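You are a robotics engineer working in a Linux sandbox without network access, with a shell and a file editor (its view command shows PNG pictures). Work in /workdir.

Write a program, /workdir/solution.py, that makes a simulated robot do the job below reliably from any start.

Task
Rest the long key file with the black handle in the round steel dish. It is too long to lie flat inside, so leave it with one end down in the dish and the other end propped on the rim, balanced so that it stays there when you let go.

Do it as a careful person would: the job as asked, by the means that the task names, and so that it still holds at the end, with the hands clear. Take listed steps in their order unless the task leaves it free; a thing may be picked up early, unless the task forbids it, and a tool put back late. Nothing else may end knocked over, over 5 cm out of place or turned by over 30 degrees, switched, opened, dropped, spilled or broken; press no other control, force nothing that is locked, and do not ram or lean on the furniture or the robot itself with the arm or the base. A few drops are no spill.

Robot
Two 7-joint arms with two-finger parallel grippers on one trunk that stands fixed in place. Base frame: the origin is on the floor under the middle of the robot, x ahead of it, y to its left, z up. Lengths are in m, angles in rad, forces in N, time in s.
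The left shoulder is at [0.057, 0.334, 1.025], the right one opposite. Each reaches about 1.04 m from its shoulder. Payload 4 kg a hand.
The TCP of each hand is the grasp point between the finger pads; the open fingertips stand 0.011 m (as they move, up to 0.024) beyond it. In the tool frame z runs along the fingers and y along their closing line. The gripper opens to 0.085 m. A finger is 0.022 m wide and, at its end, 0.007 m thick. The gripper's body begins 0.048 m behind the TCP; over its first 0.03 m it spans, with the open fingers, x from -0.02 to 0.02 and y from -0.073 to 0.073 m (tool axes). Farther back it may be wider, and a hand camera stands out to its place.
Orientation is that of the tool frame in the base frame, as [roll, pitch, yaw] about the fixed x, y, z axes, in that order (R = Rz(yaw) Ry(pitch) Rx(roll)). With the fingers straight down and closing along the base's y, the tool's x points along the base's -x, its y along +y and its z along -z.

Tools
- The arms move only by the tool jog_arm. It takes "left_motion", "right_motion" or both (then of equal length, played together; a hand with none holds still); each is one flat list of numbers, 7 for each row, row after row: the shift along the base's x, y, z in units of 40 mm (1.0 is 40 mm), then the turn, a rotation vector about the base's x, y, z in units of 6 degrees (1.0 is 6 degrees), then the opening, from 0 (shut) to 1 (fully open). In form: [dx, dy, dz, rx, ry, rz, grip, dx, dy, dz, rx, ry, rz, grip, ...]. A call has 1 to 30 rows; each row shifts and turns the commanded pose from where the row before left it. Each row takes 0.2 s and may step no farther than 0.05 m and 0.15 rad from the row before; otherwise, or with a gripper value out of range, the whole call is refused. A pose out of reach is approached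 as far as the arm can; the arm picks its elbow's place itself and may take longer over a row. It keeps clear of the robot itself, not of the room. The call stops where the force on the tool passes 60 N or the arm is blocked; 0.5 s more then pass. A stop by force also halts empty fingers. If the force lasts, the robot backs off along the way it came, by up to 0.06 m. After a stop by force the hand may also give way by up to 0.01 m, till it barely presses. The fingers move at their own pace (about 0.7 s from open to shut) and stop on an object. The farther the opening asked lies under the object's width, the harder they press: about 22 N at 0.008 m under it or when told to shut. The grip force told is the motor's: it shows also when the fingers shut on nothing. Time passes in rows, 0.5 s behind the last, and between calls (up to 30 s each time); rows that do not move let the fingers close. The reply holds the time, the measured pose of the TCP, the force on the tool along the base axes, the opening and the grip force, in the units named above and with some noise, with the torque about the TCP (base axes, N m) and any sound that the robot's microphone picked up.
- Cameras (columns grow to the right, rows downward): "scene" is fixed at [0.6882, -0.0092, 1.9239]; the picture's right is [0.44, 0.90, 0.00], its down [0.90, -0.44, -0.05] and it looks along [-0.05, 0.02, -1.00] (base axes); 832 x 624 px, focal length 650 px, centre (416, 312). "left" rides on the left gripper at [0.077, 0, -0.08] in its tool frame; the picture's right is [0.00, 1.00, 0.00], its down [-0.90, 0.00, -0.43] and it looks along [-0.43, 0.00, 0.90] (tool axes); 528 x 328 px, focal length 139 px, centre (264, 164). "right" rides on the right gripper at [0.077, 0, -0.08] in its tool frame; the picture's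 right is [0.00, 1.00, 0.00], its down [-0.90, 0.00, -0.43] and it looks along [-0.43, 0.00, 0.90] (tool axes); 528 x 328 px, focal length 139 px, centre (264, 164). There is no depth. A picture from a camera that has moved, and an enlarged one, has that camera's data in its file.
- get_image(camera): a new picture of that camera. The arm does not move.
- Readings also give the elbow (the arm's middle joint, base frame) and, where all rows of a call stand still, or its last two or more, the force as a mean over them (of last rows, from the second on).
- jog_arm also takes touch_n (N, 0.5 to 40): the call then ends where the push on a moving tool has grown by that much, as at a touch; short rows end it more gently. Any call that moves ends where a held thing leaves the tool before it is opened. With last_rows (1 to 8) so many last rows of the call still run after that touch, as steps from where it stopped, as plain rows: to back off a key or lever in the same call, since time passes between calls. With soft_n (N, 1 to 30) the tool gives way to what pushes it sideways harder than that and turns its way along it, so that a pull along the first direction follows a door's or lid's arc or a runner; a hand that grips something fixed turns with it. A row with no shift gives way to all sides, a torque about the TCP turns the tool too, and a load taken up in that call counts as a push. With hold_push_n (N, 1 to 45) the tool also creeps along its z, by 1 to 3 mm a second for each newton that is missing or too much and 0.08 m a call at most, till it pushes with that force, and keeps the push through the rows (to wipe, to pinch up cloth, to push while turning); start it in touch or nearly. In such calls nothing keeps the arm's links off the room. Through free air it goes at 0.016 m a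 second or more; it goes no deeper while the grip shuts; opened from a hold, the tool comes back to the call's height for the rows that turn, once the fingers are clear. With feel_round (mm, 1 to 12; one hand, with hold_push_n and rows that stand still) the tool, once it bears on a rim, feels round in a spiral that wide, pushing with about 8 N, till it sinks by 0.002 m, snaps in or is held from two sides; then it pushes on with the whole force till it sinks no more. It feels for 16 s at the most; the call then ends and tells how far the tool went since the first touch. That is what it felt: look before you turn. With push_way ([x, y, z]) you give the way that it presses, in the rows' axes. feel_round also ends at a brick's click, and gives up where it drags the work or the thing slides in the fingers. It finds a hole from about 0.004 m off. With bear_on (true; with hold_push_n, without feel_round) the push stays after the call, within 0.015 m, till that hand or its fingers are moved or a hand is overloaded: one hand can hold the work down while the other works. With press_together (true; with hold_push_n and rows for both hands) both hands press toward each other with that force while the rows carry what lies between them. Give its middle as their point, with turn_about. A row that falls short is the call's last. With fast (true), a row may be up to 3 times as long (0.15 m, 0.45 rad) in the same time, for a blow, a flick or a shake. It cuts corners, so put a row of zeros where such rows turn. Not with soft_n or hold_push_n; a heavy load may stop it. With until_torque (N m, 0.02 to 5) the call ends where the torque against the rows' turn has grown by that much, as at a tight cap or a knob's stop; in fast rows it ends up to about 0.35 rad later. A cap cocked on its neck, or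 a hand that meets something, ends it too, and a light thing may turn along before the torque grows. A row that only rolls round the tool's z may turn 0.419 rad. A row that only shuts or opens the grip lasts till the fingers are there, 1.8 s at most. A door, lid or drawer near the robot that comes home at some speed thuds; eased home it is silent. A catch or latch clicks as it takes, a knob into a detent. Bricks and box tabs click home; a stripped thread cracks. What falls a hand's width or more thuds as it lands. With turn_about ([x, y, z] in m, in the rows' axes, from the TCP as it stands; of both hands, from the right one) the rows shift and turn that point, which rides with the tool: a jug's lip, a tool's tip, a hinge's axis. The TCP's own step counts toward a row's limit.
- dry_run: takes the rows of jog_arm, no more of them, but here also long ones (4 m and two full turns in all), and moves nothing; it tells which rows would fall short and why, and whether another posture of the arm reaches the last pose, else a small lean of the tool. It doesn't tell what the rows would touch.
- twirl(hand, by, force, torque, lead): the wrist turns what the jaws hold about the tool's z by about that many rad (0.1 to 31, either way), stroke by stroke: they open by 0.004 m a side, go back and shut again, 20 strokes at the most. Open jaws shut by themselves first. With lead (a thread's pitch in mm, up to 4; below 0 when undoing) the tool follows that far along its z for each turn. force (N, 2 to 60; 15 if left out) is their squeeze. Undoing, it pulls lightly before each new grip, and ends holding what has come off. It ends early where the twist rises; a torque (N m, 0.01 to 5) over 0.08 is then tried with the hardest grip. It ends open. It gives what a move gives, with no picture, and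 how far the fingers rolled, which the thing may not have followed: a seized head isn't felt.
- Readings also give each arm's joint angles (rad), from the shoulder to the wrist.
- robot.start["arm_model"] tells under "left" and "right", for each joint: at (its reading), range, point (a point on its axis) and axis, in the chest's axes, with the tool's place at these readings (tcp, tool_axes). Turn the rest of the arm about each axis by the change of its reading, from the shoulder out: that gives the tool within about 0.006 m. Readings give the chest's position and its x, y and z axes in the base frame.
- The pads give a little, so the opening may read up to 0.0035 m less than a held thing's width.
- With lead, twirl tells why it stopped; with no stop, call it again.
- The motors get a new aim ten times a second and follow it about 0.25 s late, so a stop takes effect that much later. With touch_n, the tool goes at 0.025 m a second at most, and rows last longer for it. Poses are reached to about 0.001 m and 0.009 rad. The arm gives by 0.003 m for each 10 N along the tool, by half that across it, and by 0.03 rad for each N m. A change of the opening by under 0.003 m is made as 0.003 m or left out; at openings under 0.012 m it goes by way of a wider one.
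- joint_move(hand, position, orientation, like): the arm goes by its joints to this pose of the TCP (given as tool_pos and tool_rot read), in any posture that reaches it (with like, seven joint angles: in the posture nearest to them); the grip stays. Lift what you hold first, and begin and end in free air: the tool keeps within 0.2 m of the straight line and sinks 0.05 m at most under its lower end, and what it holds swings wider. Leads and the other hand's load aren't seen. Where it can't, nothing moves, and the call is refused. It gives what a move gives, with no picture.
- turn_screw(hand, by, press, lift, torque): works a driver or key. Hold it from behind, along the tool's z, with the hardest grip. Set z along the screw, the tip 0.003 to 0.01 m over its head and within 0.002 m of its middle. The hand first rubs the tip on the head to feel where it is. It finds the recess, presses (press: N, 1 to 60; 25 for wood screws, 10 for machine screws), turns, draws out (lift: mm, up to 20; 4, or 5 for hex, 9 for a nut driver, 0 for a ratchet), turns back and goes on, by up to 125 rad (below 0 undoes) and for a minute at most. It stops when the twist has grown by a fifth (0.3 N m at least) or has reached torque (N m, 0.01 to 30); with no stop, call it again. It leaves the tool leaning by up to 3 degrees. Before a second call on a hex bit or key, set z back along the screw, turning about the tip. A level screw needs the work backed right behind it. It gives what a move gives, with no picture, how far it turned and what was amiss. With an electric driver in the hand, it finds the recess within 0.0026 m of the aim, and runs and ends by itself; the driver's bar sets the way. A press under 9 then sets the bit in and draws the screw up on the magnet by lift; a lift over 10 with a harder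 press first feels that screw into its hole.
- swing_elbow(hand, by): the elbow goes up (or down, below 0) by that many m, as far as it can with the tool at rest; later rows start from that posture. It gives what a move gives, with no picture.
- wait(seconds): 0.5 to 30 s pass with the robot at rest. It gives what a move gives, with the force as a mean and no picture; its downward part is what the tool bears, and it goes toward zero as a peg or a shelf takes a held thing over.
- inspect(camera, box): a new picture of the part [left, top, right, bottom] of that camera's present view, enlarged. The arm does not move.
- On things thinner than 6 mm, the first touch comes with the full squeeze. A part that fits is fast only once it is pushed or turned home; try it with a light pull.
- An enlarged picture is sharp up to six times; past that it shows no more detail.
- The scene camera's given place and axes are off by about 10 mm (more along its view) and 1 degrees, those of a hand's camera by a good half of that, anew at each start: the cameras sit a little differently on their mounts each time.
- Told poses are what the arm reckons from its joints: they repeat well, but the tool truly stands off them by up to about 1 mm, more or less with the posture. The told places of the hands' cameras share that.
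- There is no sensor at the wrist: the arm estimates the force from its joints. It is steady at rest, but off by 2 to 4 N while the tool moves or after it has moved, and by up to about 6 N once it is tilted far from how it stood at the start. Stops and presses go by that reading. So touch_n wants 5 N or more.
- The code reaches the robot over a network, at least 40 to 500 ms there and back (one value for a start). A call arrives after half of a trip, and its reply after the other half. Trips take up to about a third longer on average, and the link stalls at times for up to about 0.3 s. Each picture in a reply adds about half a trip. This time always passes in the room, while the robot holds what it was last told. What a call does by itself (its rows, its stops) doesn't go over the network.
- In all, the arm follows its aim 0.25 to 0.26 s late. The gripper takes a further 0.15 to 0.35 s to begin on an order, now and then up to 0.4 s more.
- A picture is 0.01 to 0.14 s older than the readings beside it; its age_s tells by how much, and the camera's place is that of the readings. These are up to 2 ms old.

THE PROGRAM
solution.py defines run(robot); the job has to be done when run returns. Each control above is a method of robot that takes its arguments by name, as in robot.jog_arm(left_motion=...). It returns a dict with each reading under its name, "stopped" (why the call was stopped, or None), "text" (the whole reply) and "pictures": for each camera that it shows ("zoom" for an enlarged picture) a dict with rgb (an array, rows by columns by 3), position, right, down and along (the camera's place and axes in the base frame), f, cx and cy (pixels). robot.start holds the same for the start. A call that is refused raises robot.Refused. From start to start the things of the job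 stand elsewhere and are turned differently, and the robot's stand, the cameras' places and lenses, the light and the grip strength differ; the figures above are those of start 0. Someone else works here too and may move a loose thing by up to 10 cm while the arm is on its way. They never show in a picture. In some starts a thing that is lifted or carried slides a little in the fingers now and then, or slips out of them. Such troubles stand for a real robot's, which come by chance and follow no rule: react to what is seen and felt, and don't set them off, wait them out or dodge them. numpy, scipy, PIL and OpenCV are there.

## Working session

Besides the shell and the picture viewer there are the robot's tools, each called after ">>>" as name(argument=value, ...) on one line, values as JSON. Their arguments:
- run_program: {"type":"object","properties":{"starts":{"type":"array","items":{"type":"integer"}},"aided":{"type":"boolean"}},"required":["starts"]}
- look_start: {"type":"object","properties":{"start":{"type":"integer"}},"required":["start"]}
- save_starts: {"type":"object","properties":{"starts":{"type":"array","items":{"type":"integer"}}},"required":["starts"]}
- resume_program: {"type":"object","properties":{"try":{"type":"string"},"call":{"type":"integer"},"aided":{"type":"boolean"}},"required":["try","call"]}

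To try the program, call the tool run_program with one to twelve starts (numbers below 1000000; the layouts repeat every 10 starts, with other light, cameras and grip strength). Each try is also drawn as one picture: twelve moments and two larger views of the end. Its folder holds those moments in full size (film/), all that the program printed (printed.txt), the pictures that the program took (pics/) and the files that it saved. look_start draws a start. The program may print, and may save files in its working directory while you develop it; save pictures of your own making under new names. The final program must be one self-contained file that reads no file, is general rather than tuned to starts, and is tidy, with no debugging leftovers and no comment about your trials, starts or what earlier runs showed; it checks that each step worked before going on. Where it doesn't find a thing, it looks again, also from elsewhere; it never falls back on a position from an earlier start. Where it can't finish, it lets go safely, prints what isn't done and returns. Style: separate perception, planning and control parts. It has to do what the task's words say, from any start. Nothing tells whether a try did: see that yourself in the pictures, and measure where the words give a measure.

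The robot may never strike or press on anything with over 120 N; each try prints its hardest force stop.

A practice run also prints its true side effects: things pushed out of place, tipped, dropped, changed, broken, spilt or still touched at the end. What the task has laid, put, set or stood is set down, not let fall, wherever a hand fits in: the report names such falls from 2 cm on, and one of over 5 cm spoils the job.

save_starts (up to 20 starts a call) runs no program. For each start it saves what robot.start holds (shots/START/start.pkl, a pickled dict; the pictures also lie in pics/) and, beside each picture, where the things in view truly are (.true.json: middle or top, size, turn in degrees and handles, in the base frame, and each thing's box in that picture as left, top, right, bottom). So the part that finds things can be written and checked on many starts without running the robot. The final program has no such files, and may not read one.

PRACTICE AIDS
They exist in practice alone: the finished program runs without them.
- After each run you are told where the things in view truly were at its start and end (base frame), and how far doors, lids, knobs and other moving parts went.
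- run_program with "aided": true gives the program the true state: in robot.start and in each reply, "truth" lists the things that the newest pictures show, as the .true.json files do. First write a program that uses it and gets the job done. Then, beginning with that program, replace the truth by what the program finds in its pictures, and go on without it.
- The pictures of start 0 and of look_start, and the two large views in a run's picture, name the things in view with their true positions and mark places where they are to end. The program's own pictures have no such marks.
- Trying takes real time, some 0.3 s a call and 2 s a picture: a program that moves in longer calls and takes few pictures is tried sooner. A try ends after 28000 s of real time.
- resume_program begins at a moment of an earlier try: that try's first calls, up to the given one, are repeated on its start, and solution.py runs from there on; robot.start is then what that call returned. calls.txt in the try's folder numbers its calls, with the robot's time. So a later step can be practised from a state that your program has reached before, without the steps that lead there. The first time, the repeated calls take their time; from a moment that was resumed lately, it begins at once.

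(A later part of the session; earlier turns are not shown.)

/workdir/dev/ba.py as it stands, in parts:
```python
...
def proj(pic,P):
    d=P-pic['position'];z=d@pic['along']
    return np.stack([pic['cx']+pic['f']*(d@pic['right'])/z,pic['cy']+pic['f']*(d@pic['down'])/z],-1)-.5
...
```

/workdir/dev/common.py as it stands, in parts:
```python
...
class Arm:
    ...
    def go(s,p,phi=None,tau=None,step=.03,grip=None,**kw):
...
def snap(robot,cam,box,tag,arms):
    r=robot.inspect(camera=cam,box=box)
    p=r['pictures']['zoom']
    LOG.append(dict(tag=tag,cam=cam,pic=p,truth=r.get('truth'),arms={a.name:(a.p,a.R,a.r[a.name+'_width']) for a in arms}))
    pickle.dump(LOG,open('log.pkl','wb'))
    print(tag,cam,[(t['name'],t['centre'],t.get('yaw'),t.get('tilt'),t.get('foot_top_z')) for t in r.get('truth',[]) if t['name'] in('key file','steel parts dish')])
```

```bash
cd /workdir; mkdir -p parts; cat > parts/1_head.py <<'EOF'
"""Rest the key file in the steel dish: handle down on the floor, blade on the rim.

The handle is the heavy end, so this way round the file's weight bears inside the dish.

Poses are 4x4 matrices in the base frame. The file's own frame lies at its balance
point in the handle, with x toward the tip and z across the flat of the blade. The
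dish's own frame lies in the middle of its foot.
"""

import itertools
from dataclasses import dataclass

import cv2
import numpy as np
from numpy.linalg import inv, norm
from scipy import ndimage
from scipy.spatial.transform import Rotation

# ----------------------------------------------------------------------------
# Shapes (m)
# ----------------------------------------------------------------------------

BUTT_X, SHOULDER_X, TAPER_X, TIP_X = -0.065, 0.025, 0.135, 0.160
FILE_LENGTH = TIP_X - BUTT_X
HANDLE_WIDTH, HANDLE_HEIGHT, HANDLE_ROUNDING = 0.018, 0.015, 0.006
BLADE_WIDTH, TIP_WIDTH, BLADE_THICKNESS = 0.012, 0.004, 0.003

RIM_RADIUS, RIM_HEIGHT = 0.075, 0.0415
FLOOR_RADIUS, FLOOR_HEIGHT = 0.063, 0.014

FULL_OPENING = 0.085
PAD_HALF_WIDTH, PAD_THICKNESS = 0.011, 0.007
OPEN_FINGERTIP, SHUT_FINGERTIP = 0.011, 0.024

USUAL_BENCH_HEIGHT = 0.85   # only sets the scale of a search; heights are measured

UP = np.array([0.0, 0.0, 1.0])
IDENTITY = np.eye(4)


# ----------------------------------------------------------------------------
# Geometry
# ----------------------------------------------------------------------------

def frame(position, rotation=IDENTITY[:3, :3]):
    """Pose(s) from position(s) and rotation matrices."""
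    position = np.asarray(position, float)
    pose = np.zeros(np.broadcast_shapes(position.shape[:-1], rotation.shape[:-2]) + (4, 4))
    pose[..., :3, :3] = rotation
    pose[..., :3, 3] = position
    pose[..., 3, 3] = 1.0
    return pose


def attitude(heading, pitch=0.0, roll=0.0):
    """Rotation(s) whose x axis points along heading and rises by pitch."""
    angles = np.stack(np.broadcast_arrays(heading, np.negative(pitch), roll), axis=-1)
    matrices = Rotation.from_euler("ZYX", angles.reshape(-1, 3)).as_matrix()
    return matrices.reshape(angles.shape[:-1] + (3, 3))


def place_of(pose):
    return pose[..., :3, 3]


def heading_of(pose):
    return np.arctan2(pose[..., 1, 0], pose[..., 0, 0])


def pitch_of(pose):
    return np.arcsin(np.clip(pose[..., 2, 0], -1.0, 1.0))


def bearing(vector):
    return np.arctan2(vector[..., 1], vector[..., 0])


def wrap(angle):
    return (angle + np.pi) % (2 * np.pi) - np.pi


def apply(pose, points):
    """A list of points given in pose(s), expressed in the parent frame."""
    return np.asarray(points) @ np.swapaxes(pose[..., :3, :3], -1, -2) + pose[..., None, :3, 3]


def raised(pose, height):
    return frame(height * UP) @ pose


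def ring(radius, height, count=72):
    angles = np.linspace(0, 2 * np.pi, count, endpoint=False)
    return np.column_stack([radius * np.cos(angles), radius * np.sin(angles), np.full(count, height)])


def file_axis(pose, count=2):
    """Points along the file from its butt to its tip."""
    return apply(pose, np.outer(np.linspace(BUTT_X, TIP_X, count), [1.0, 0.0, 0.0]))


def file_between(butt, tip, roll):
    """Pose of a file laid through two points and centred between them."""
    direction = (tip - butt) / norm(tip - butt)
    origin = (butt + tip) / 2 - direction * (BUTT_X + TIP_X) / 2
    return frame(origin, attitude(bearing(direction), np.arcsin(direction[2]), roll))


def half_height(pose):
    """Distance from the file's axis down to the underside of its handle."""
    return (HANDLE_HEIGHT if abs(pose[2, 2]) > abs(pose[2, 1]) else HANDLE_WIDTH) / 2


EOF
cat > parts/2_perception.py <<'EOF'
# ----------------------------------------------------------------------------
# Perception
# ----------------------------------------------------------------------------

CELL = 0.002
GRID = np.stack(np.meshgrid(np.arange(0.30, 1.20, CELL), np.arange(-0.85, 0.85, CELL),
                            indexing="ij"), axis=-1)


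def disc(diameter):
    cells = int(diameter / CELL) | 1
    return cv2.getStructuringElement(cv2.MORPH_ELLIPSE, (cells, cells))


def sample(image, pixels):
    return cv2.remap(image, pixels.astype(np.float32), None, cv2.INTER_LINEAR,
                     borderMode=cv2.BORDER_REPLICATE)


class View:
    """A picture with its camera. Wood is warm and light; steel and plastic are neutral."""

    def __init__(self, picture, mount_error=IDENTITY):
        axes = np.column_stack([picture["right"], picture["down"], picture["along"]])
        self.pose = frame(picture["position"], Rotation.from_matrix(axes).as_matrix()) @ mount_error
        self.focal = picture["f"]
        self.centre = np.array([picture["cx"], picture["cy"]]) - 0.5
        self.size = np.array(picture["rgb"].shape[1::-1])
        red, green, blue = cv2.split(np.log(picture["rgb"].astype(np.float32) + 12))
        self.warmth = red - blue
        self.greenness = green - (red + blue) / 2
        self.woodiness = np.clip(self.warmth, -0.1, 0.45)
        self.lightness = self.woodiness + 0.6 * np.maximum(red, blue)

    def project(self, points):
        local = (points - place_of(self.pose)) @ self.pose[:3, :3]
        return self.centre + self.focal * local[..., :2] / np.maximum(local[..., 2:], 0.01)

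    def contains(self, pixels):
        return np.all((pixels > 1) & (pixels < self.size - 2), axis=-1)

    def at_height(self, point, height):
        """Slide a point along its line of sight to the given height."""
        eye = place_of(self.pose)
        return eye + (point - eye) * (height - eye[2]) / (point[2] - eye[2])

    def grid_pixels(self, height):
        """Where the cells of a level grid at this height lie in the picture."""
        return self.project(np.dstack([GRID, np.full(GRID.shape[:2], height)]))

    def box_around(self, points, margin=1.25):
        """A part of the picture, of the picture's shape, that holds the points."""
        pixels = np.clip(self.project(points), 0, self.size)
        low, high = pixels.min(axis=0), pixels.max(axis=0)
        extent = self.size * np.clip(margin * np.max((high - low) / self.size), 1 / 5, 1)
        corner = np.clip((low + high - extent) / 2, 0, self.size - extent)
        return [int(value) for value in (*corner, *(corner + extent))]


def file_solids():
    signs = np.array(list(itertools.product((-1, 1), repeat=3)))
    octant = np.array([d for d in itertools.product(range(4), repeat=3) if sum(d) == 3], float)
    octant /= norm(octant, axis=1, keepdims=True)
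    core = np.array([SHOULDER_X - BUTT_X, HANDLE_WIDTH, HANDLE_HEIGHT]) / 2 - HANDLE_ROUNDING
    handle = (signs[:, None] * (core + HANDLE_ROUNDING * octant)).reshape(-1, 3)
    handle[:, 0] += (SHOULDER_X + BUTT_X) / 2
    sections = (SHOULDER_X, BLADE_WIDTH), (TAPER_X, BLADE_WIDTH), (TIP_X, TIP_WIDTH)
    blade = np.array([[x, y * width / 2, z * BLADE_THICKNESS / 2]
                      for x, width in sections for y in (-1, 1) for z in (-1, 1)])
    return handle, blade


FILE_SOLIDS = file_solids()
DISH_SOLID = np.vstack([ring(RIM_RADIUS, RIM_HEIGHT), ring(FLOOR_RADIUS, FLOOR_HEIGHT)])


def silhouette(view, pose, solid):
    """Closed line round a convex solid, clockwise in the picture."""
    pixels = view.project(apply(pose, solid)).astype(np.float32)
    corners = cv2.convexHull(pixels, returnPoints=False)[:, 0]
    return solid[np.append(corners, corners[0])]


def file_outline(view, pose):
    return view.lightness, [silhouette(view, pose, solid) for solid in FILE_SOLIDS]


def dish_outline(view, pose):
    return view.woodiness, [silhouette(view, pose, DISH_SOLID)]


def pad_edges():
    """Edges of the open finger pads that a hand camera sees against the background."""
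    x, z, inner, bevel = PAD_HALF_WIDTH, OPEN_FINGERTIP, FULL_OPENING / 2 + 0.0002, 0.0007
    outer = inner + PAD_THICKNESS
    right = np.array([[-x, inner, z - 0.034], [-x, inner, z - 0.002], [-x + 0.002, inner, z],
                      [x - bevel, inner, z - bevel], [x - bevel, outer, z - bevel],
                      [x, outer, z - 0.010]])
    return [right, right[::-1] * [1, -1, 1]]


def outline_samples(view, pose, lines, spacing=3.0):
    """Evenly spread model points on the lines, with their outward normals in the picture."""
    points, normals = [], []
    for line in lines:
        steps = np.diff(view.project(apply(pose, line)), axis=0)
        lengths = norm(steps, axis=1) + 1e-9
        ends = np.cumsum(lengths)
        stations = np.arange(0, ends[-1], max(spacing, ends[-1] / 400))
        index = np.searchsorted(ends, stations)
        rest = ((ends[index] - stations) / lengths[index])[:, None]
        points.append(line[index] * rest + line[index + 1] * (1 - rest))
        normals.append(steps[index, ::-1] * [1, -1] / lengths[index, None])
    return np.vstack(points), np.vstack(normals)


def edge_offsets(image, pixels, normals, reach):
    """Distance along each normal to the steepest rise within reach, and whether it is an edge."""
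    offsets = np.arange(-reach - 2, reach + 2.25, 0.5)
    rays = pixels[:, None] + offsets[:, None] * normals[:, None]
    tangents = (normals[:, ::-1] * [1, -1])[:, None]
    profiles = np.mean([sample(image, rays + side * tangents) for side in (-1.5, 0, 1.5)], axis=0)
    slopes = 2 * ndimage.gaussian_filter1d(profiles, 2.0, axis=1, order=1)[:, 4:-4]
    best = slopes.argmax(axis=1)
    inner = np.clip(best, 1, slopes.shape[1] - 2)
    before, peak, after = (slopes[np.arange(len(best)), inner + k] for k in (-1, 0, 1))
    fine = 0.25 * (after - before) / np.maximum(2 * peak - before - after, 1e-6)
    return offsets[inner + 4] + np.clip(fine, -0.5, 0.5), (best == inner) & (peak > 0.025)


@dataclass
class Fit:
    pose: np.ndarray
    support: float   # share of the outline that lies on edges of the picture


def fit_outline(view, outline, guess, spread, first_reach=0.010):
    """Move a model from guess until its outline lies on the picture's edges.

    spread is how far the guess may be off along (m) and about (rad) its own axes.
    A seventh unknown takes up the even swelling of an outline by blur, in pixels.
    """
    stiffness = np.diag(1 / np.square([*spread, 0.3]))
    scale = view.focal / max(apply(inv(view.pose), [place_of(guess)])[0, 2], 0.1)
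    change, pose = np.zeros(7), guess
    for shrink in (1, 1, 0.6, 0.6, 0.35, 0.2, 0.1, 0.1):
        reach = max(first_reach * shrink * scale, 3.0)
        image, lines = outline(view, pose)
        points, normals = outline_samples(view, pose, lines)
        pixels = view.project(apply(pose, points))
        offsets, found = edge_offsets(image, pixels, normals, reach)
        found &= view.contains(pixels)
        offsets -= change[6]

        slopes = np.column_stack([
            np.sum((view.project(apply(pose, points + step)) - pixels) * normals, axis=1) / 1e-5
            for step in 1e-5 * np.eye(3)])
        jacobian = np.column_stack([slopes, np.cross(points, slopes), np.ones(len(points))])
        weighted = jacobian.T * found / ((reach / 3) ** 2 + offsets ** 2)
        change += np.linalg.solve(weighted @ jacobian + stiffness,
                                  weighted @ offsets - stiffness @ change)
        pose = guess @ frame(change[:3], Rotation.from_rotvec(change[3:6]).as_matrix())
    return Fit(pose, float(np.mean(found & (np.abs(offsets) < 1.0))))


def best_fit(fits):
    return max(fits, key=lambda fit: fit.support)


def peaks(score, least, count=3):
    """Cells of the highest separate peaks of a score over the grid."""
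    score = score.copy()
    for _ in range(count):
        cell = np.unravel_index(score.argmax(), score.shape)
        if score[cell] < least:
            return
        yield cell
        score[norm(GRID - GRID[cell], axis=2) < 0.06] = -np.inf


def bar_kernel(angle):
    """Responds to a dark line as long as the file with nothing dark beside or beyond it."""
    span = np.arange(-75, 76) * CELL
    along = np.abs(span[:, None] * np.cos(angle) + span * np.sin(angle))
    across = np.abs(span * np.cos(angle) - span[:, None] * np.sin(angle))
    half = FILE_LENGTH / 2
    bar = (along < half) & (across < 0.003)
    beside = (along < half) & (np.abs(across - 0.024) < 0.003)
    beyond = (np.abs(along - half - 0.02) < 0.014) & (across < 0.003)
    return (bar / bar.sum() - beside / beside.sum() - 0.4 * beyond / beyond.sum()).astype(np.float32)


def file_candidates(view, bench):
    """Pairs of end points of dark bars that could be the file."""
    height = bench + HANDLE_HEIGHT / 2
    pixels = view.grid_pixels(height)
    dark = cv2.morphologyEx(sample(view.lightness, pixels), cv2.MORPH_BLACKHAT, disc(0.04))
    dark = np.clip(dark / 0.25 - 0.6, 0, 1) * view.contains(pixels)
    angles = np.radians(np.arange(0, 180, 3))
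    score, turn = np.full(dark.shape, -1.0, np.float32), np.zeros(dark.shape)
    for angle in angles:
        response = cv2.filter2D(dark, -1, bar_kernel(angle), borderType=cv2.BORDER_CONSTANT)
        turn[response > score] = angle
        score = np.maximum(score, response)
    for cell in peaks(score, 0.4):
        half = attitude(turn[cell])[:, 0] * FILE_LENGTH / 2
        yield np.append(GRID[cell], height) + np.array([-half, half])


def dish_candidates(view, bench):
    """Poses of circles of the rim's size with steel inside and wood outside."""
    pixels = view.grid_pixels(bench + RIM_HEIGHT)
    wood = cv2.GaussianBlur(sample(view.woodiness, pixels), (0, 0), 1.5)
    slope = np.array(np.gradient(wood))
    slope *= view.contains(pixels) / np.maximum(norm(slope, axis=0), 0.04)
    spokes = np.mgrid[-42:43, -42:43] * CELL
    rim = np.abs(norm(spokes, axis=0) - RIM_RADIUS) < CELL
    kernels = (spokes * rim / (RIM_RADIUS * rim.sum())).astype(np.float32)
    score = sum(cv2.filter2D(slope[k], -1, kernels[k]) for k in (0, 1))
    for cell in peaks(score, 0.25):
        yield frame(np.append(GRID[cell], bench))


def fit_file(view, ends, propped):
    """The file between two ends: either way round, flat or on edge, level or propped up."""
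    lifts = [(0.0, 0.0)]
    if propped:
        lifts += [(0.04, 0.04), (0.014, 0.055), (0.055, 0.014), (0.0, 0.08), (0.08, 0.0)]
    spread = [0.02, 0.02, 0.03, 0.01, 0.2 if propped else 0.002, 0.2]
    guesses = []
    for pair, lift, roll in itertools.product((ends, ends[::-1]), lifts, (0.0, np.pi / 2)):
        butt, tip = (view.at_height(end, end[2] + rise) for end, rise in zip(pair, lift))
        guesses.append(file_between(butt, tip, roll))
    return best_fit(fit_outline(view, file_outline, guess, spread) for guess in guesses)


def fit_held_file(view, guess):
    """The file between shut fingers, where it can only have slid and pivoted."""
    level = frame(place_of(guess), attitude(heading_of(guess), pitch_of(guess)))
    roll = inv(level) @ guess

    def outline(view, pose):
        image, lines = file_outline(view, pose @ roll)
        return image, [apply(roll, line) for line in lines]

    spread = [0.02, 0.002, 0.002, 0.01, 0.2, 0.02]
    slips = itertools.product((0, -0.012, 0.012), (0, -0.2, 0.2, -0.45, 0.45))
    fit = best_fit(fit_outline(view, outline, level @ frame([slide, 0, 0], attitude(0, pivot)),
                               spread, 0.007) for slide, pivot in slips)
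    return Fit(fit.pose @ roll, fit.support)


def fit_dish(view, guess):
    fit = fit_outline(view, dish_outline, guess, [0.02, 0.02, 0.03, 1e-4, 1e-4, 1e-4])
    return Fit(frame(place_of(fit.pose)), fit.support)


def fit_mount(view, camera_in_tool):
    """How a hand camera really sits, as a pose in its told frame, from where it sees the pads."""
    edges = [apply(inv(camera_in_tool), line) for line in pad_edges()]
    spread = [0.006, 0.006, 0.008, 0.008, 0.008, 0.008]
    shifts = itertools.product((0, -0.007, 0.007), (0, -0.007, 0.007), (0, -0.01, 0.01))
    fit = best_fit(fit_outline(view, lambda *_: (view.lightness, edges), view.pose @ frame(shift),
                               spread, 0.006) for shift in shifts)
    return Fit(inv(fit.pose) @ view.pose, fit.support)


EOF
cat parts/1_head.py parts/2_perception.py > dev/P.py
cat > dev/t_scene.py <<'EOF'
import sys,pickle,json,time
sys.path.insert(0,'dev')
from P import *
np.set_printoptions(precision=1,suppress=True,linewidth=170)
for s in range(int(sys.argv[1]),int(sys.argv[2])):
    d=pickle.load(open(f'shots/{s}/start.pkl','rb'));T={t['name']:t for t in json.load(open(f'shots/{s}/pics/000_scene.true.json'))['things']}
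    v=View(d['pictures']['scene']);t=time.time()
    F=[fit_file(v,e,False) for e in file_candidates(v,.85)];D=[fit_dish(v,g) for g in dish_candidates(v,.85)]
    f=T.get('key file');dd=T.get('steel parts dish')
    print(s,'file',[round(x.support,2) for x in F],(file_axis(F[0].pose).mean(0)-f['centre'])*1e3 if F and f else None,round(np.degrees(wrap(heading_of(F[0].pose)-np.radians(f['yaw']))),1) if F and f else None,half_height(F[0].pose) if F else None,'dish',[round(x.support,2) for x in D],(place_of(D[0].pose)+.021*UP-dd['centre'])*1e3 if D and dd else None,round(time.time()-t,1))
EOF
python3 dev/t_scene.py 0 30 > tmp/a.txt & python3 dev/t_scene.py 30 60 > tmp/b.txt; wait; cat tmp/a.txt tmp/b.txt
```

```text
0 file [0.98, 0.54, 0.54] [  2.4  -0.3 -11.6] 0.3 0.0075 dish [0.9, 0.17, 0.2] [ 5.8 -1.1  4.2] 1.3
1 file [0.95, 0.43, 0.42] [  3.9  -5.1 -11.7] -1.0 0.0075 dish [0.97] [  0.1 -12.9  14.9] 1.4
2 file [0.97, 0.36, 0.42] [  4.6  10.6 -13.1] 0.1 0.0075 dish [1.0] [ 2.7 11.3 -6.3] 1.4
3 file [0.97, 0.45, 0.44] [21.8 14.1 15. ] -1.2 0.0075 dish [1.0] [13.3 12.3 24.8] 1.3
4 file [0.97, 0.4, 0.3] [  5.5 -17.5 -11.6] 1.2 0.0075 dish [0.95, 0.18, 0.16] [ 12.3 -13.7   9.8] 1.3
5 file [0.97, 0.45, 0.52] [-7.  10.2 -3.6] 0.2 0.0075 dish [1.0] [ 0.1 10.8  5.2] 1.4
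6 file [0.98, 0.51, 0.52] [ 11.4   4.  -15.4] -0.9 0.0075 dish [1.0, 0.16, 0.17] [ 4.4  1.6 -7.5] 1.4
7 file [0.98, 0.48, 0.5] [ 47.3   9.  -11.7] 0.5 0.0075 dish [0.98, 0.17] [54.6 13.9 13.1] 1.3
8 file [0.97, 0.45, 0.49] [14.1 24.5 -2.5] 0.0 0.0075 dish [0.98] [14.8 22.8  7.7] 1.2
9 file [0.97, 0.4, 0.42] [ -2.8 -19.7  10.4] -0.3 0.0075 dish [1.0] [  0.5 -19.3  26.6] 1.1
10 file [0.97, 0.56, 0.5] [ -1.    5.5 -10.2] -0.5 0.0075 dish [1.0, 0.1] [-1.4  5.7 -1.6] 1.1
11 file [0.98, 0.45, 0.43] [11.2  4.4  1.6] -0.7 0.0075 dish [1.0] [ 7.2  3.3 15.5] 1.2
12 file [0.97, 0.38, 0.44] [-17.   11.1  22. ] 0.8 0.0075 dish [0.94] [-10.3  12.5  22.7] 1.4
13 file [0.97, 0.29, 0.38] [-14.1  -8.1 -10.3] 0.7 0.0075 dish [0.99] [-8.4 -7.5  3. ] 1.3
14 file [0.98, 0.43, 0.31] [-12.4   5.7   5.3] 0.4 0.0075 dish [1.0, 0.15] [-9.9  5.5 11.2] 1.3
15 file [0.98, 0.51, 0.43] [-0.2 13.3 -8.4] -0.3 0.0075 dish [0.99] [-2.4 13.5 -2.6] 1.3
16 file [0.97, 0.41, 0.45] [ 16.1 -15.   -9.2] 0.6 0.0075 dish [0.95, 0.12] [ 16.8 -12.2   3.2] 1.3
17 file [0.97, 0.45, 0.45] [-10.7  -1.7  -7.7] 0.8 0.0075 dish [0.99, 0.13, 0.09] [-3.   0.6  4.7] 1.3
18 file [0.97, 0.41, 0.47] [  2.6   3.1 -13.5] -0.3 0.0075 dish [0.99, 0.13] [3.6 1.  0.2] 1.2
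19 file [0.96, 0.35, 0.45] [ -3.1  13.6 -18.5] 0.3 0.0075 dish [0.99] [-0.3 13.1 -9.5] 1.2
20 file [0.97, 0.5, 0.44] [ 12.3 -12.1  -6.4] -0.1 0.0075 dish [0.87] [ 13.8 -10.1   8.6] 1.3
21 file [0.97, 0.36, 0.46] [31.8  2.5 17.9] -0.1 0.0075 dish [1.0] [27.8 -3.3 35.7] 1.4
22 file [0.99, 0.47, 0.55] [ -7.3  -9.8 -18.3] -0.0 0.009 dish [0.95, 0.17, 0.17] [ -6.7 -16.5   1.5] 1.1
23 file [0.98, 0.49, 0.47] [-21.4  -7.9 -17.7] 0.1 0.0075 dish [0.95, 0.16] [-18.9 -12.    4.5] 1.2
24 file [0.96, 0.57, 0.45] [ 7.6 -5.8 11.3] -0.5 0.0075 dish [0.95] [ 2.7 -6.2 25.1] 1.2
25 file [0.97, 0.47, 0.45] [18.7  1.3  8.2] 0.1 0.0075 dish [0.99] [23.3  0.3 36.1] 1.2
26 file [0.97, 0.24, 0.47] [-15.8  -0.4  18.1] -0.9 0.0075 dish [1.0, 0.13, 0.14] [-21.3  -1.8  24.3] 1.2
27 file [0.98, 0.5, 0.52] [  4.   26.4 -14.9] 0.1 0.0075 dish [0.99, 0.23, 0.24] [ 3.1 27.  -8.9] 1.2
28 file [0.95, 0.4, 0.44] [-16.8  11.8   0.1] -0.6 0.0075 dish [0.99] [-20.2   8.6   0.1] 1.1
29 file [0.97, 0.3, 0.41] [-4.  -9.4 -8.6] 0.2 0.0075 dish [0.99] [-0.8 -8.3  6.4] 1.1
30 file [0.97, 0.59, 0.6] [10.3 20.6 -9.8] 0.2 0.0075 dish [0.96, 0.2, 0.31] [11.6 20.6 -2. ] 1.2
31 file [0.98, 0.49, 0.45] [ 19.6   7.1 -12.1] -0.5 0.0075 dish [0.97, 0.21, 0.16] [15.6  6.7 -3.5] 1.3
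32 file [0.97, 0.38, 0.46] [12.2 12.6 -4.3] -0.4 0.0075 dish [0.99, 0.21, 0.16] [ 5.7 15.2  3.7] 1.3
33 file [0.98, 0.37, 0.46] [  8.3 -16.1   6.6] 0.2 0.0075 dish [1.0, 0.15] [  8.1 -14.8  27.8] 1.3
34 file [0.96, 0.44, 0.44] [ 5.7 10.9  9.5] 0.7 0.0075 dish [0.95] [11.6 12.1 18.3] 1.2
35 file [0.97, 0.45, 0.45] [  5.8 -10.4   4. ] -0.4 0.0075 dish [0.89, 0.2] [  3.2 -11.9  15.1] 1.2
36 file [0.98, 0.47, 0.45] [10.2 16.6 -4.7] 0.7 0.0075 dish [0.99, 0.1, 0.14] [13.1 11.6  4.9] 1.3
37 file [0.97, 0.55, 0.47] [-3.6 -2.8 -4.1] 0.5 0.0075 dish [0.91, 0.16, 0.14] [-1.6 -0.4  8.4] 1.3
38 file [0.97, 0.45, 0.46] [  0.1 -13.7 -22.2] 0.2 0.0075 dish [0.98] [  0.7 -13.7 -13.9] 1.3
39 file [0.96, 0.43, 0.52] [  8.2 -10.8   4.2] -0.5 0.0075 dish [1.0] [  6.2 -14.2  16.4] 1.3
40 file [0.98, 0.56, 0.51] [18.6  1.1 13.3] -0.4 0.0075 dish [0.99, 0.18, 0.24] [16.  -0.6 38.4] 1.3
41 file [0.97, 0.49, 0.4] [ 18.9  -8.2 -12.8] -0.3 0.0075 dish [1.0] [17.6 -9.3  3.2] 1.4
42 file [0.99, 0.36, 0.42] [24.  17.5 11.3] -0.0 0.0075 dish [0.98] [20.  17.   7.1] 1.4
43 file [0.97, 0.4, 0.46] [-12.3 -15.8  -5. ] -0.5 0.0075 dish [0.98] [-11.4 -11.9  12.8] 1.4
44 file [0.97, 0.41, 0.43] [-11.5 -16.1   3.3] 0.6 0.0075 dish [0.99] [ -3.9 -12.7  20.4] 1.2
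45 file [0.97, 0.49, 0.5] [ 10.1 -12.4 -23.7] 0.1 0.0075 dish [0.95] [ 11.6 -10.3  -3.9] 1.2
46 file [0.98, 0.41, 0.43] [-20.9  16.9 -13.2] -0.4 0.0075 dish [0.9, 0.13, 0.17] [-21.3  13.3  -5.1] 1.2
47 file [0.94, 0.39, 0.43] [  1.2 -21.  -23.6] -0.2 0.0075 dish [0.99] [ -0.4 -20.3  -5. ] 1.2
48 file [0.97, 0.39, 0.51] [ 13.2  -9.8 -18.1] 0.1 0.0075 dish [0.99] [15.2 -7.8 -2.4] 1.2
49 file [0.98, 0.44, 0.44] [-13.8   4.7 -11.2] -0.9 0.0075 dish [0.97] [-14.5   1.5   0.9] 1.1
50 file [0.98, 0.5, 0.54] [-12.8  18.8   0.5] 0.3 0.0075 dish [0.95, 0.29, 0.18] [-7.8 18.4  6.6] 1.1
51 file [0.96, 0.51, 0.37] [-21.1 -12.4  -2.4] 0.3 0.0075 dish [1.0] [-15.1 -11.7   8.1] 1.1
52 file [0.97, 0.39, 0.45] [-16.    0.9 -43.1] -0.2 0.0075 dish [0.99] [-18.    3.7 -31. ] 1.1
53 file [0.97, 0.45, 0.44] [ -2.3 -12.7  -9.1] -0.3 0.0075 dish [0.99] [ -2.3 -14.6   4.6] 1.1
54 file [0.84, 0.4] [-13.3 -14.5 -11.4] -0.1 0.0075 dish [0.55] [-12.7 -11.1  31.6] 1.1
55 file [0.97, 0.49, 0.47] [ 5.7  1.6 -0.4] -0.4 0.0075 dish [0.98] [ 4.8  1.5 14.6] 1.2
56 file [0.98, 0.42, 0.44] [ 21.5 -15.1 -10.8] 0.1 0.0075 dish [1.0] [ 18.6 -11.1  15.3] 1.1
57 file [0.97, 0.43, 0.45] [-3.9  6.7 -3.1] -0.1 0.0075 dish [0.99, 0.14] [-4.4  5.5 14.4] 1.1
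58 file [0.98, 0.35, 0.4] [  3.5  -2.5 -13.5] -0.8 0.0075 dish [0.95] [-1.8 -8.5  1.7] 1.1
59 file [0.97, 0.44, 0.37] [  5.5  12.6 -29.2] -0.1 0.0075 dish [0.97] [  7.   13.8 -13.3] 1.1
```

View /workdir/shots/54/pics/000_scene.png

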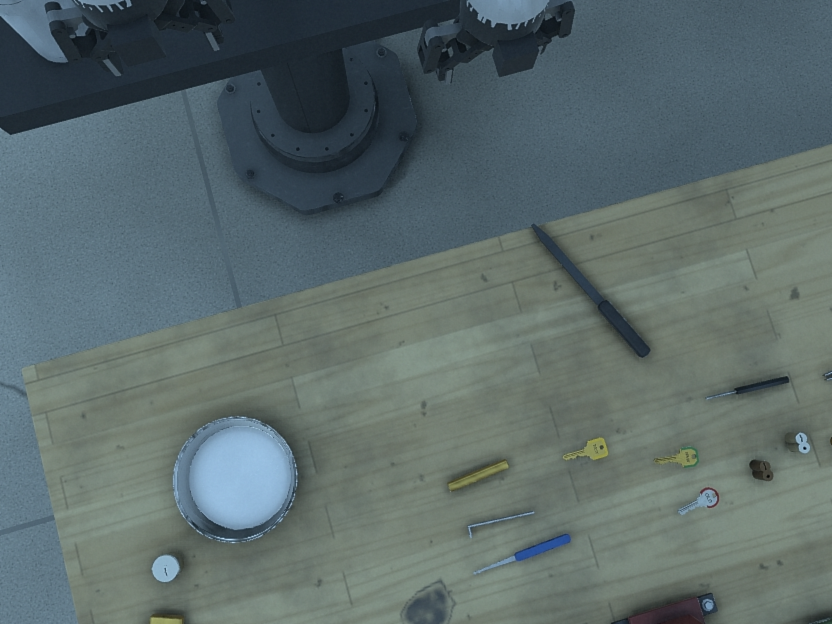

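```bash
cd /workdir; cat > dev/t_hand.py <<'EOF'
import sys,pickle,json,time
sys.path.insert(0,'dev')
from P import *
np.set_printoptions(precision=1,suppress=True,linewidth=170)
for run,s,cal in(('003_start3',3,(2,5)),('004_start9',9,(3,5,7,9,11,13,15,17,19))):
    L=pickle.load(open(f'runs/{run}/log.pkl','rb'));d=pickle.load(open(f'shots/{s}/start.pkl','rb'))
    C={h:inv(frame(d[h+'_tool_pos'],Rotation.from_euler('xyz',d[h+'_tool_rot']).as_matrix()))@View(d['pictures'][h]).pose for h in('left','right')}
    M={}
    for i in cal:
        e=L[i];t=time.time();f=fit_mount(View(e['pic']),C[e['cam']]);R=C[e['cam']][:3,:3]
        print(i,e['cam'],round(f.support,2),R@place_of(f.pose)*1e3,np.degrees(R@Rotation.from_matrix(f.pose[:3,:3]).as_rotvec()).round(2).tolist(),round(time.time()-t,1))
        if e['cam'] not in M or M[e['cam']].support<f.support:M[e['cam']]=f
    for i,e in enumerate(L):
        if e['cam']=='scene' or i in cal or e['tag'] in('side','front'):continue
        v=View(e['pic'],M[e['cam']].pose);T={t['name']:t for t in e['truth']};out=[i,e['tag'],round(v.focal)]
        f=T.get('key file');dd=T.get('steel parts dish');F=None
        if e['tag'] in('file','hover15','hover7','after7','after15'):
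            F=[fit_file(v,c,e['tag'][0]=='a') for c in file_candidates(v,.85)]
        elif e['tag']!='dish':
            R=attitude(np.radians(f['yaw']),np.radians(f['tilt']));g=frame(f['centre']-R[:,0]*.0475,R)@frame([.008,0,.003],attitude(0,.1))
            F=[fit_held_file(v,g)]
        if F:
            b=best_fit(F);out+=['file',[round(x.support,2) for x in F],(file_axis(b.pose).mean(0)-f['centre'])*1e3,np.degrees([wrap(heading_of(b.pose)-np.radians(f['yaw'])),pitch_of(b.pose)-np.radians(f['tilt'])]),half_height(b.pose)]
        if e['tag'] in('dish','above','low','touch','open','after7','after15'):
            D=[fit_dish(v,g) for g in dish_candidates(v,.85)]
            if D:out+=['dish',[round(x.support,2) for x in D],(place_of(best_fit(D).pose)+.021*UP-dd['centre'])*1e3]
        print(*out)
EOF
python3 dev/t_hand.py
```

```text
2 left 0.79 [-6.6 -2.7  2.6] [0.08, -0.09, -0.22] 0.2
5 left 0.78 [-6.6 -2.8  2.6] [0.07, -0.11, -0.25] 0.2
0 hover15 139 file [0.98, 0.6, 0.59] [ 1.2  1.  -1. ] [-0.5  0. ] 0.0075
1 hover15 278 file [0.77, 0.37, 0.34] [ 2.1 -1.6 -7.4] [-0.5  0. ] 0.0075
3 hover7 139 file [0.98, 0.49, 0.42] [1.  0.2 0.5] [-0.4  0. ] 0.0075
4 hover7 199 file [0.96, 0.4, 0.37] [1.1 0.1 1.3] [-0.4  0.1] 0.0075
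6 down 139 file [0.78] [ 2.2 -3.7 -2. ] [-0.3  4.7] 0.0075
7 down 278 file [0.43] [ 1.9 -3.2  0.5] [-0.2  8.2] 0.0075
8 shut 139 file [0.73] [ 1.4 -4.2 -1.7] [-0.   4.2] 0.0075
9 shut 278 file [0.42] [ 1.2 -3.6  0.4] [-0.   8.5] 0.0075
10 lifted 139 file [0.81] [ 0.8 -1.5  1.6] [-0.5  0.1] 0.0075
11 lifted 278 file [0.48] [ 0.6 -1.   2.2] [-0.5  0.1] 0.0075
12 above 139 file [0.77] [-0.9 -1.7  2. ] [0.  1.7] 0.0075 dish [0.62, 0.14] [ 0.9 -2.   2.8]
13 above 278 file [0.47] [-1.4 -1.9  5.9] [0.1 2.6] 0.0075 dish [0.61] [ 1.3 -2.1  2.3]
15 low 139 file [0.72] [-1.1 -1.4  2.3] [-0.3  2.5] 0.0075 dish [0.58] [ 1.  -1.9  2.6]
16 low 278 file [0.43] [-0.8 -1.6  6.2] [-0.3  3.3] 0.0075 dish [0.56] [ 0.9 -1.8  2.3]
17 touch 139 file [0.74] [-1.1 -1.9  1.7] [-0.1  1.6] 0.0075 dish [0.53] [ 1.1 -2.   2.2]
18 touch 278 file [0.45] [-0.9 -1.1  5.1] [-0.1  2.5] 0.0075 dish [0.56] [ 0.9 -1.9  2. ]
19 open 139 file [0.85] [-0.3 -1.5  1.9] [-0.   1.7] 0.0075 dish [0.53] [ 1.1 -1.9  2.3]
20 after7 139 file [0.79, 0.9, 0.41] [-0.  -1.4  1.9] [0.1 2.3] 0.0075 dish [0.85, 0.19, 0.14] [ 1.5 -1.9  3.2]
21 after7 199 file [0.75, 0.82, 0.37] [ 3.9 -4.2 -4.9] [-0.  3.] 0.0075 dish [0.85] [ 1.6 -2.   3.1]
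22 after15 139 file [0.87, 0.84, 0.53] [ 1.3 -1.7 22.6] [ -0.1 -10.7] 0.0075 dish [0.96, 0.09, 0.23] [ 2.4 -2.   3.4]
23 after15 278 file [0.76, 0.72, 0.34] [-5.7  3.6 22.9] [0.  0.4] 0.0075 dish [0.98] [ 2.4 -2.   3.2]
3 left 0.68 [-4.5  4.2  3.2] [-0.23, 0.65, 0.27] 0.2
5 left 0.75 [-3.7  4.   4.2] [-0.52, 0.01, 0.24] 0.2
7 left 0.81 [-4.1  3.1  4. ] [-0.61, 0.38, -0.17] 0.2
9 left 0.68 [-4.1  2.7  0.4] [0.51, 0.47, -1.03] 0.2
11 right 0.83 [-3.9  0.5  3.6] [0.11, -0.02, -0.0] 0.2
13 right 0.84 [-3.8  0.1  3.6] [0.09, -0.11, -0.19] 0.2
15 right 0.83 [-4.1  0.   3.3] [-0.0, 0.09, -0.19] 0.2
17 right 0.73 [-3.9  0.1  3.6] [0.07, -0.06, -0.21] 0.1
19 right 0.6 [-3.9  0.6  3.9] [0.08, -0.01, 0.11] 0.2
2 file 223 file [0.94, 0.28, 0.38] [ 0.6  0.2 -0.3] [-0.1  0.1] 0.0075
4 file 223 file [0.95, 0.35, 0.39] [ 0.6  0.4 -0.9] [0.  0.1] 0.0075
6 file 223 file [0.9, 0.34, 0.39] [ 1.5  0.1 -3.5] [-0.  0.] 0.0075
8 file 223 file [0.96, 0.35, 0.39] [ 0.5 -0.8 -1.3] [-0.1  0.1] 0.0075
10 dish 278 dish [0.69] [ 0.7 -0.1  1.4]
12 dish 278 dish [0.64] [0.5 0.8 1.4]
14 dish 278 dish [0.88] [0.1 0.2 1.5]
16 dish 278 dish [0.62] [ 0.5 -0.1  1.9]
18 file 223 file [0.97, 0.38, 0.4] [ 0.   0.4 -2.2] [-0.3  0.1] 0.0075
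20 lifted 139 file [0.92] [-0.6  0.3  0.8] [-0.3  0.7] 0.0075
21 lifted 278 file [0.64] [-0.4  0.3  0. ] [-0.3  2.5] 0.0075
22 above 139 file [0.88] [-1.   0.2  1. ] [-0.2  1. ] 0.0075 dish [0.49, 0.09] [0.5 0.5 0.8]
23 above 278 file [0.63] [-0.9  0.3  1.4] [-0.2  4.4] 0.0075 dish [0.49] [0.4 0.4 0.8]
24 touch 139 file [0.81] [-0.1  0.  -0.2] [0.5 1.3] 0.0075 dish [0.5] [0.1 0.1 0.9]
25 open 139 file [0.87] [-0.8  0.5  1.1] [-0.2  1.4] 0.0075 dish [0.44] [-0.   0.4  0.6]
26 touch 139 file [0.8] [-0.2  0.1 -1.4] [0.3 1.5] 0.0075 dish [0.43] [0.2 0.3 0.6]
27 open 139 file [0.88] [-1.2  0.2  2.8] [-0.2  1.9] 0.0075 dish [0.44] [0.5 0.4 0.7]
28 touch 139 file [0.78] [-1.5  0.3 -1.2] [-0.2  1.1] 0.0075 dish [0.41, 0.08] [0.4 0.4 0.6]
29 open 139 file [0.89] [-1.3  0.1 -0.2] [-0.3  2. ] 0.0075 dish [0.4, 0.08] [0.4 0.3 0.5]
30 touch 139 file [0.83] [-1.3  0.5  2. ] [-0.2  1.8] 0.0075 dish [0.29, 0.08] [0.1 0.9 0.6]
31 open 139 file [0.93] [-0.6  0.1  0. ] [0.4 0.5] 0.0075 dish [0.28, 0.09] [0.4 0.2 0.1]
```

```bash
cd /workdir; cat dev/common.py > solution.py; cat >> solution.py <<'EOF'
def run(robot):
    T={t['name']:t for t in robot.start['truth']}
    d=np.array(T['steel parts dish']['centre']);c=np.array(T['key file']['centre'])
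    L,Rr=Arm(robot,'left'),Arm(robot,'right');A=[L,Rr]
    fing=[159,165,369,295]
    for a in A: snap(robot,a.name,fing,'start',A)
    for a,p,tag in((L,c,'file'),(Rr,d,'dish')):
        ph=np.arctan2(p[1]-(.33 if a is L else -.33),p[0]-.06)
        a.go(p+[0,0,.17]-.11*np.array([np.cos(ph),np.sin(ph),0]),ph,np.radians(30),step=.045)
        robot.wait(seconds=1)
        snap(robot,a.name,fing,'fing',A)
        snap(robot,a.name,[132,80,396,244],tag,A)
        if a is L:a.go([.35,.5,1.15],step=.045)
EOF
```

```text
(no output)
```

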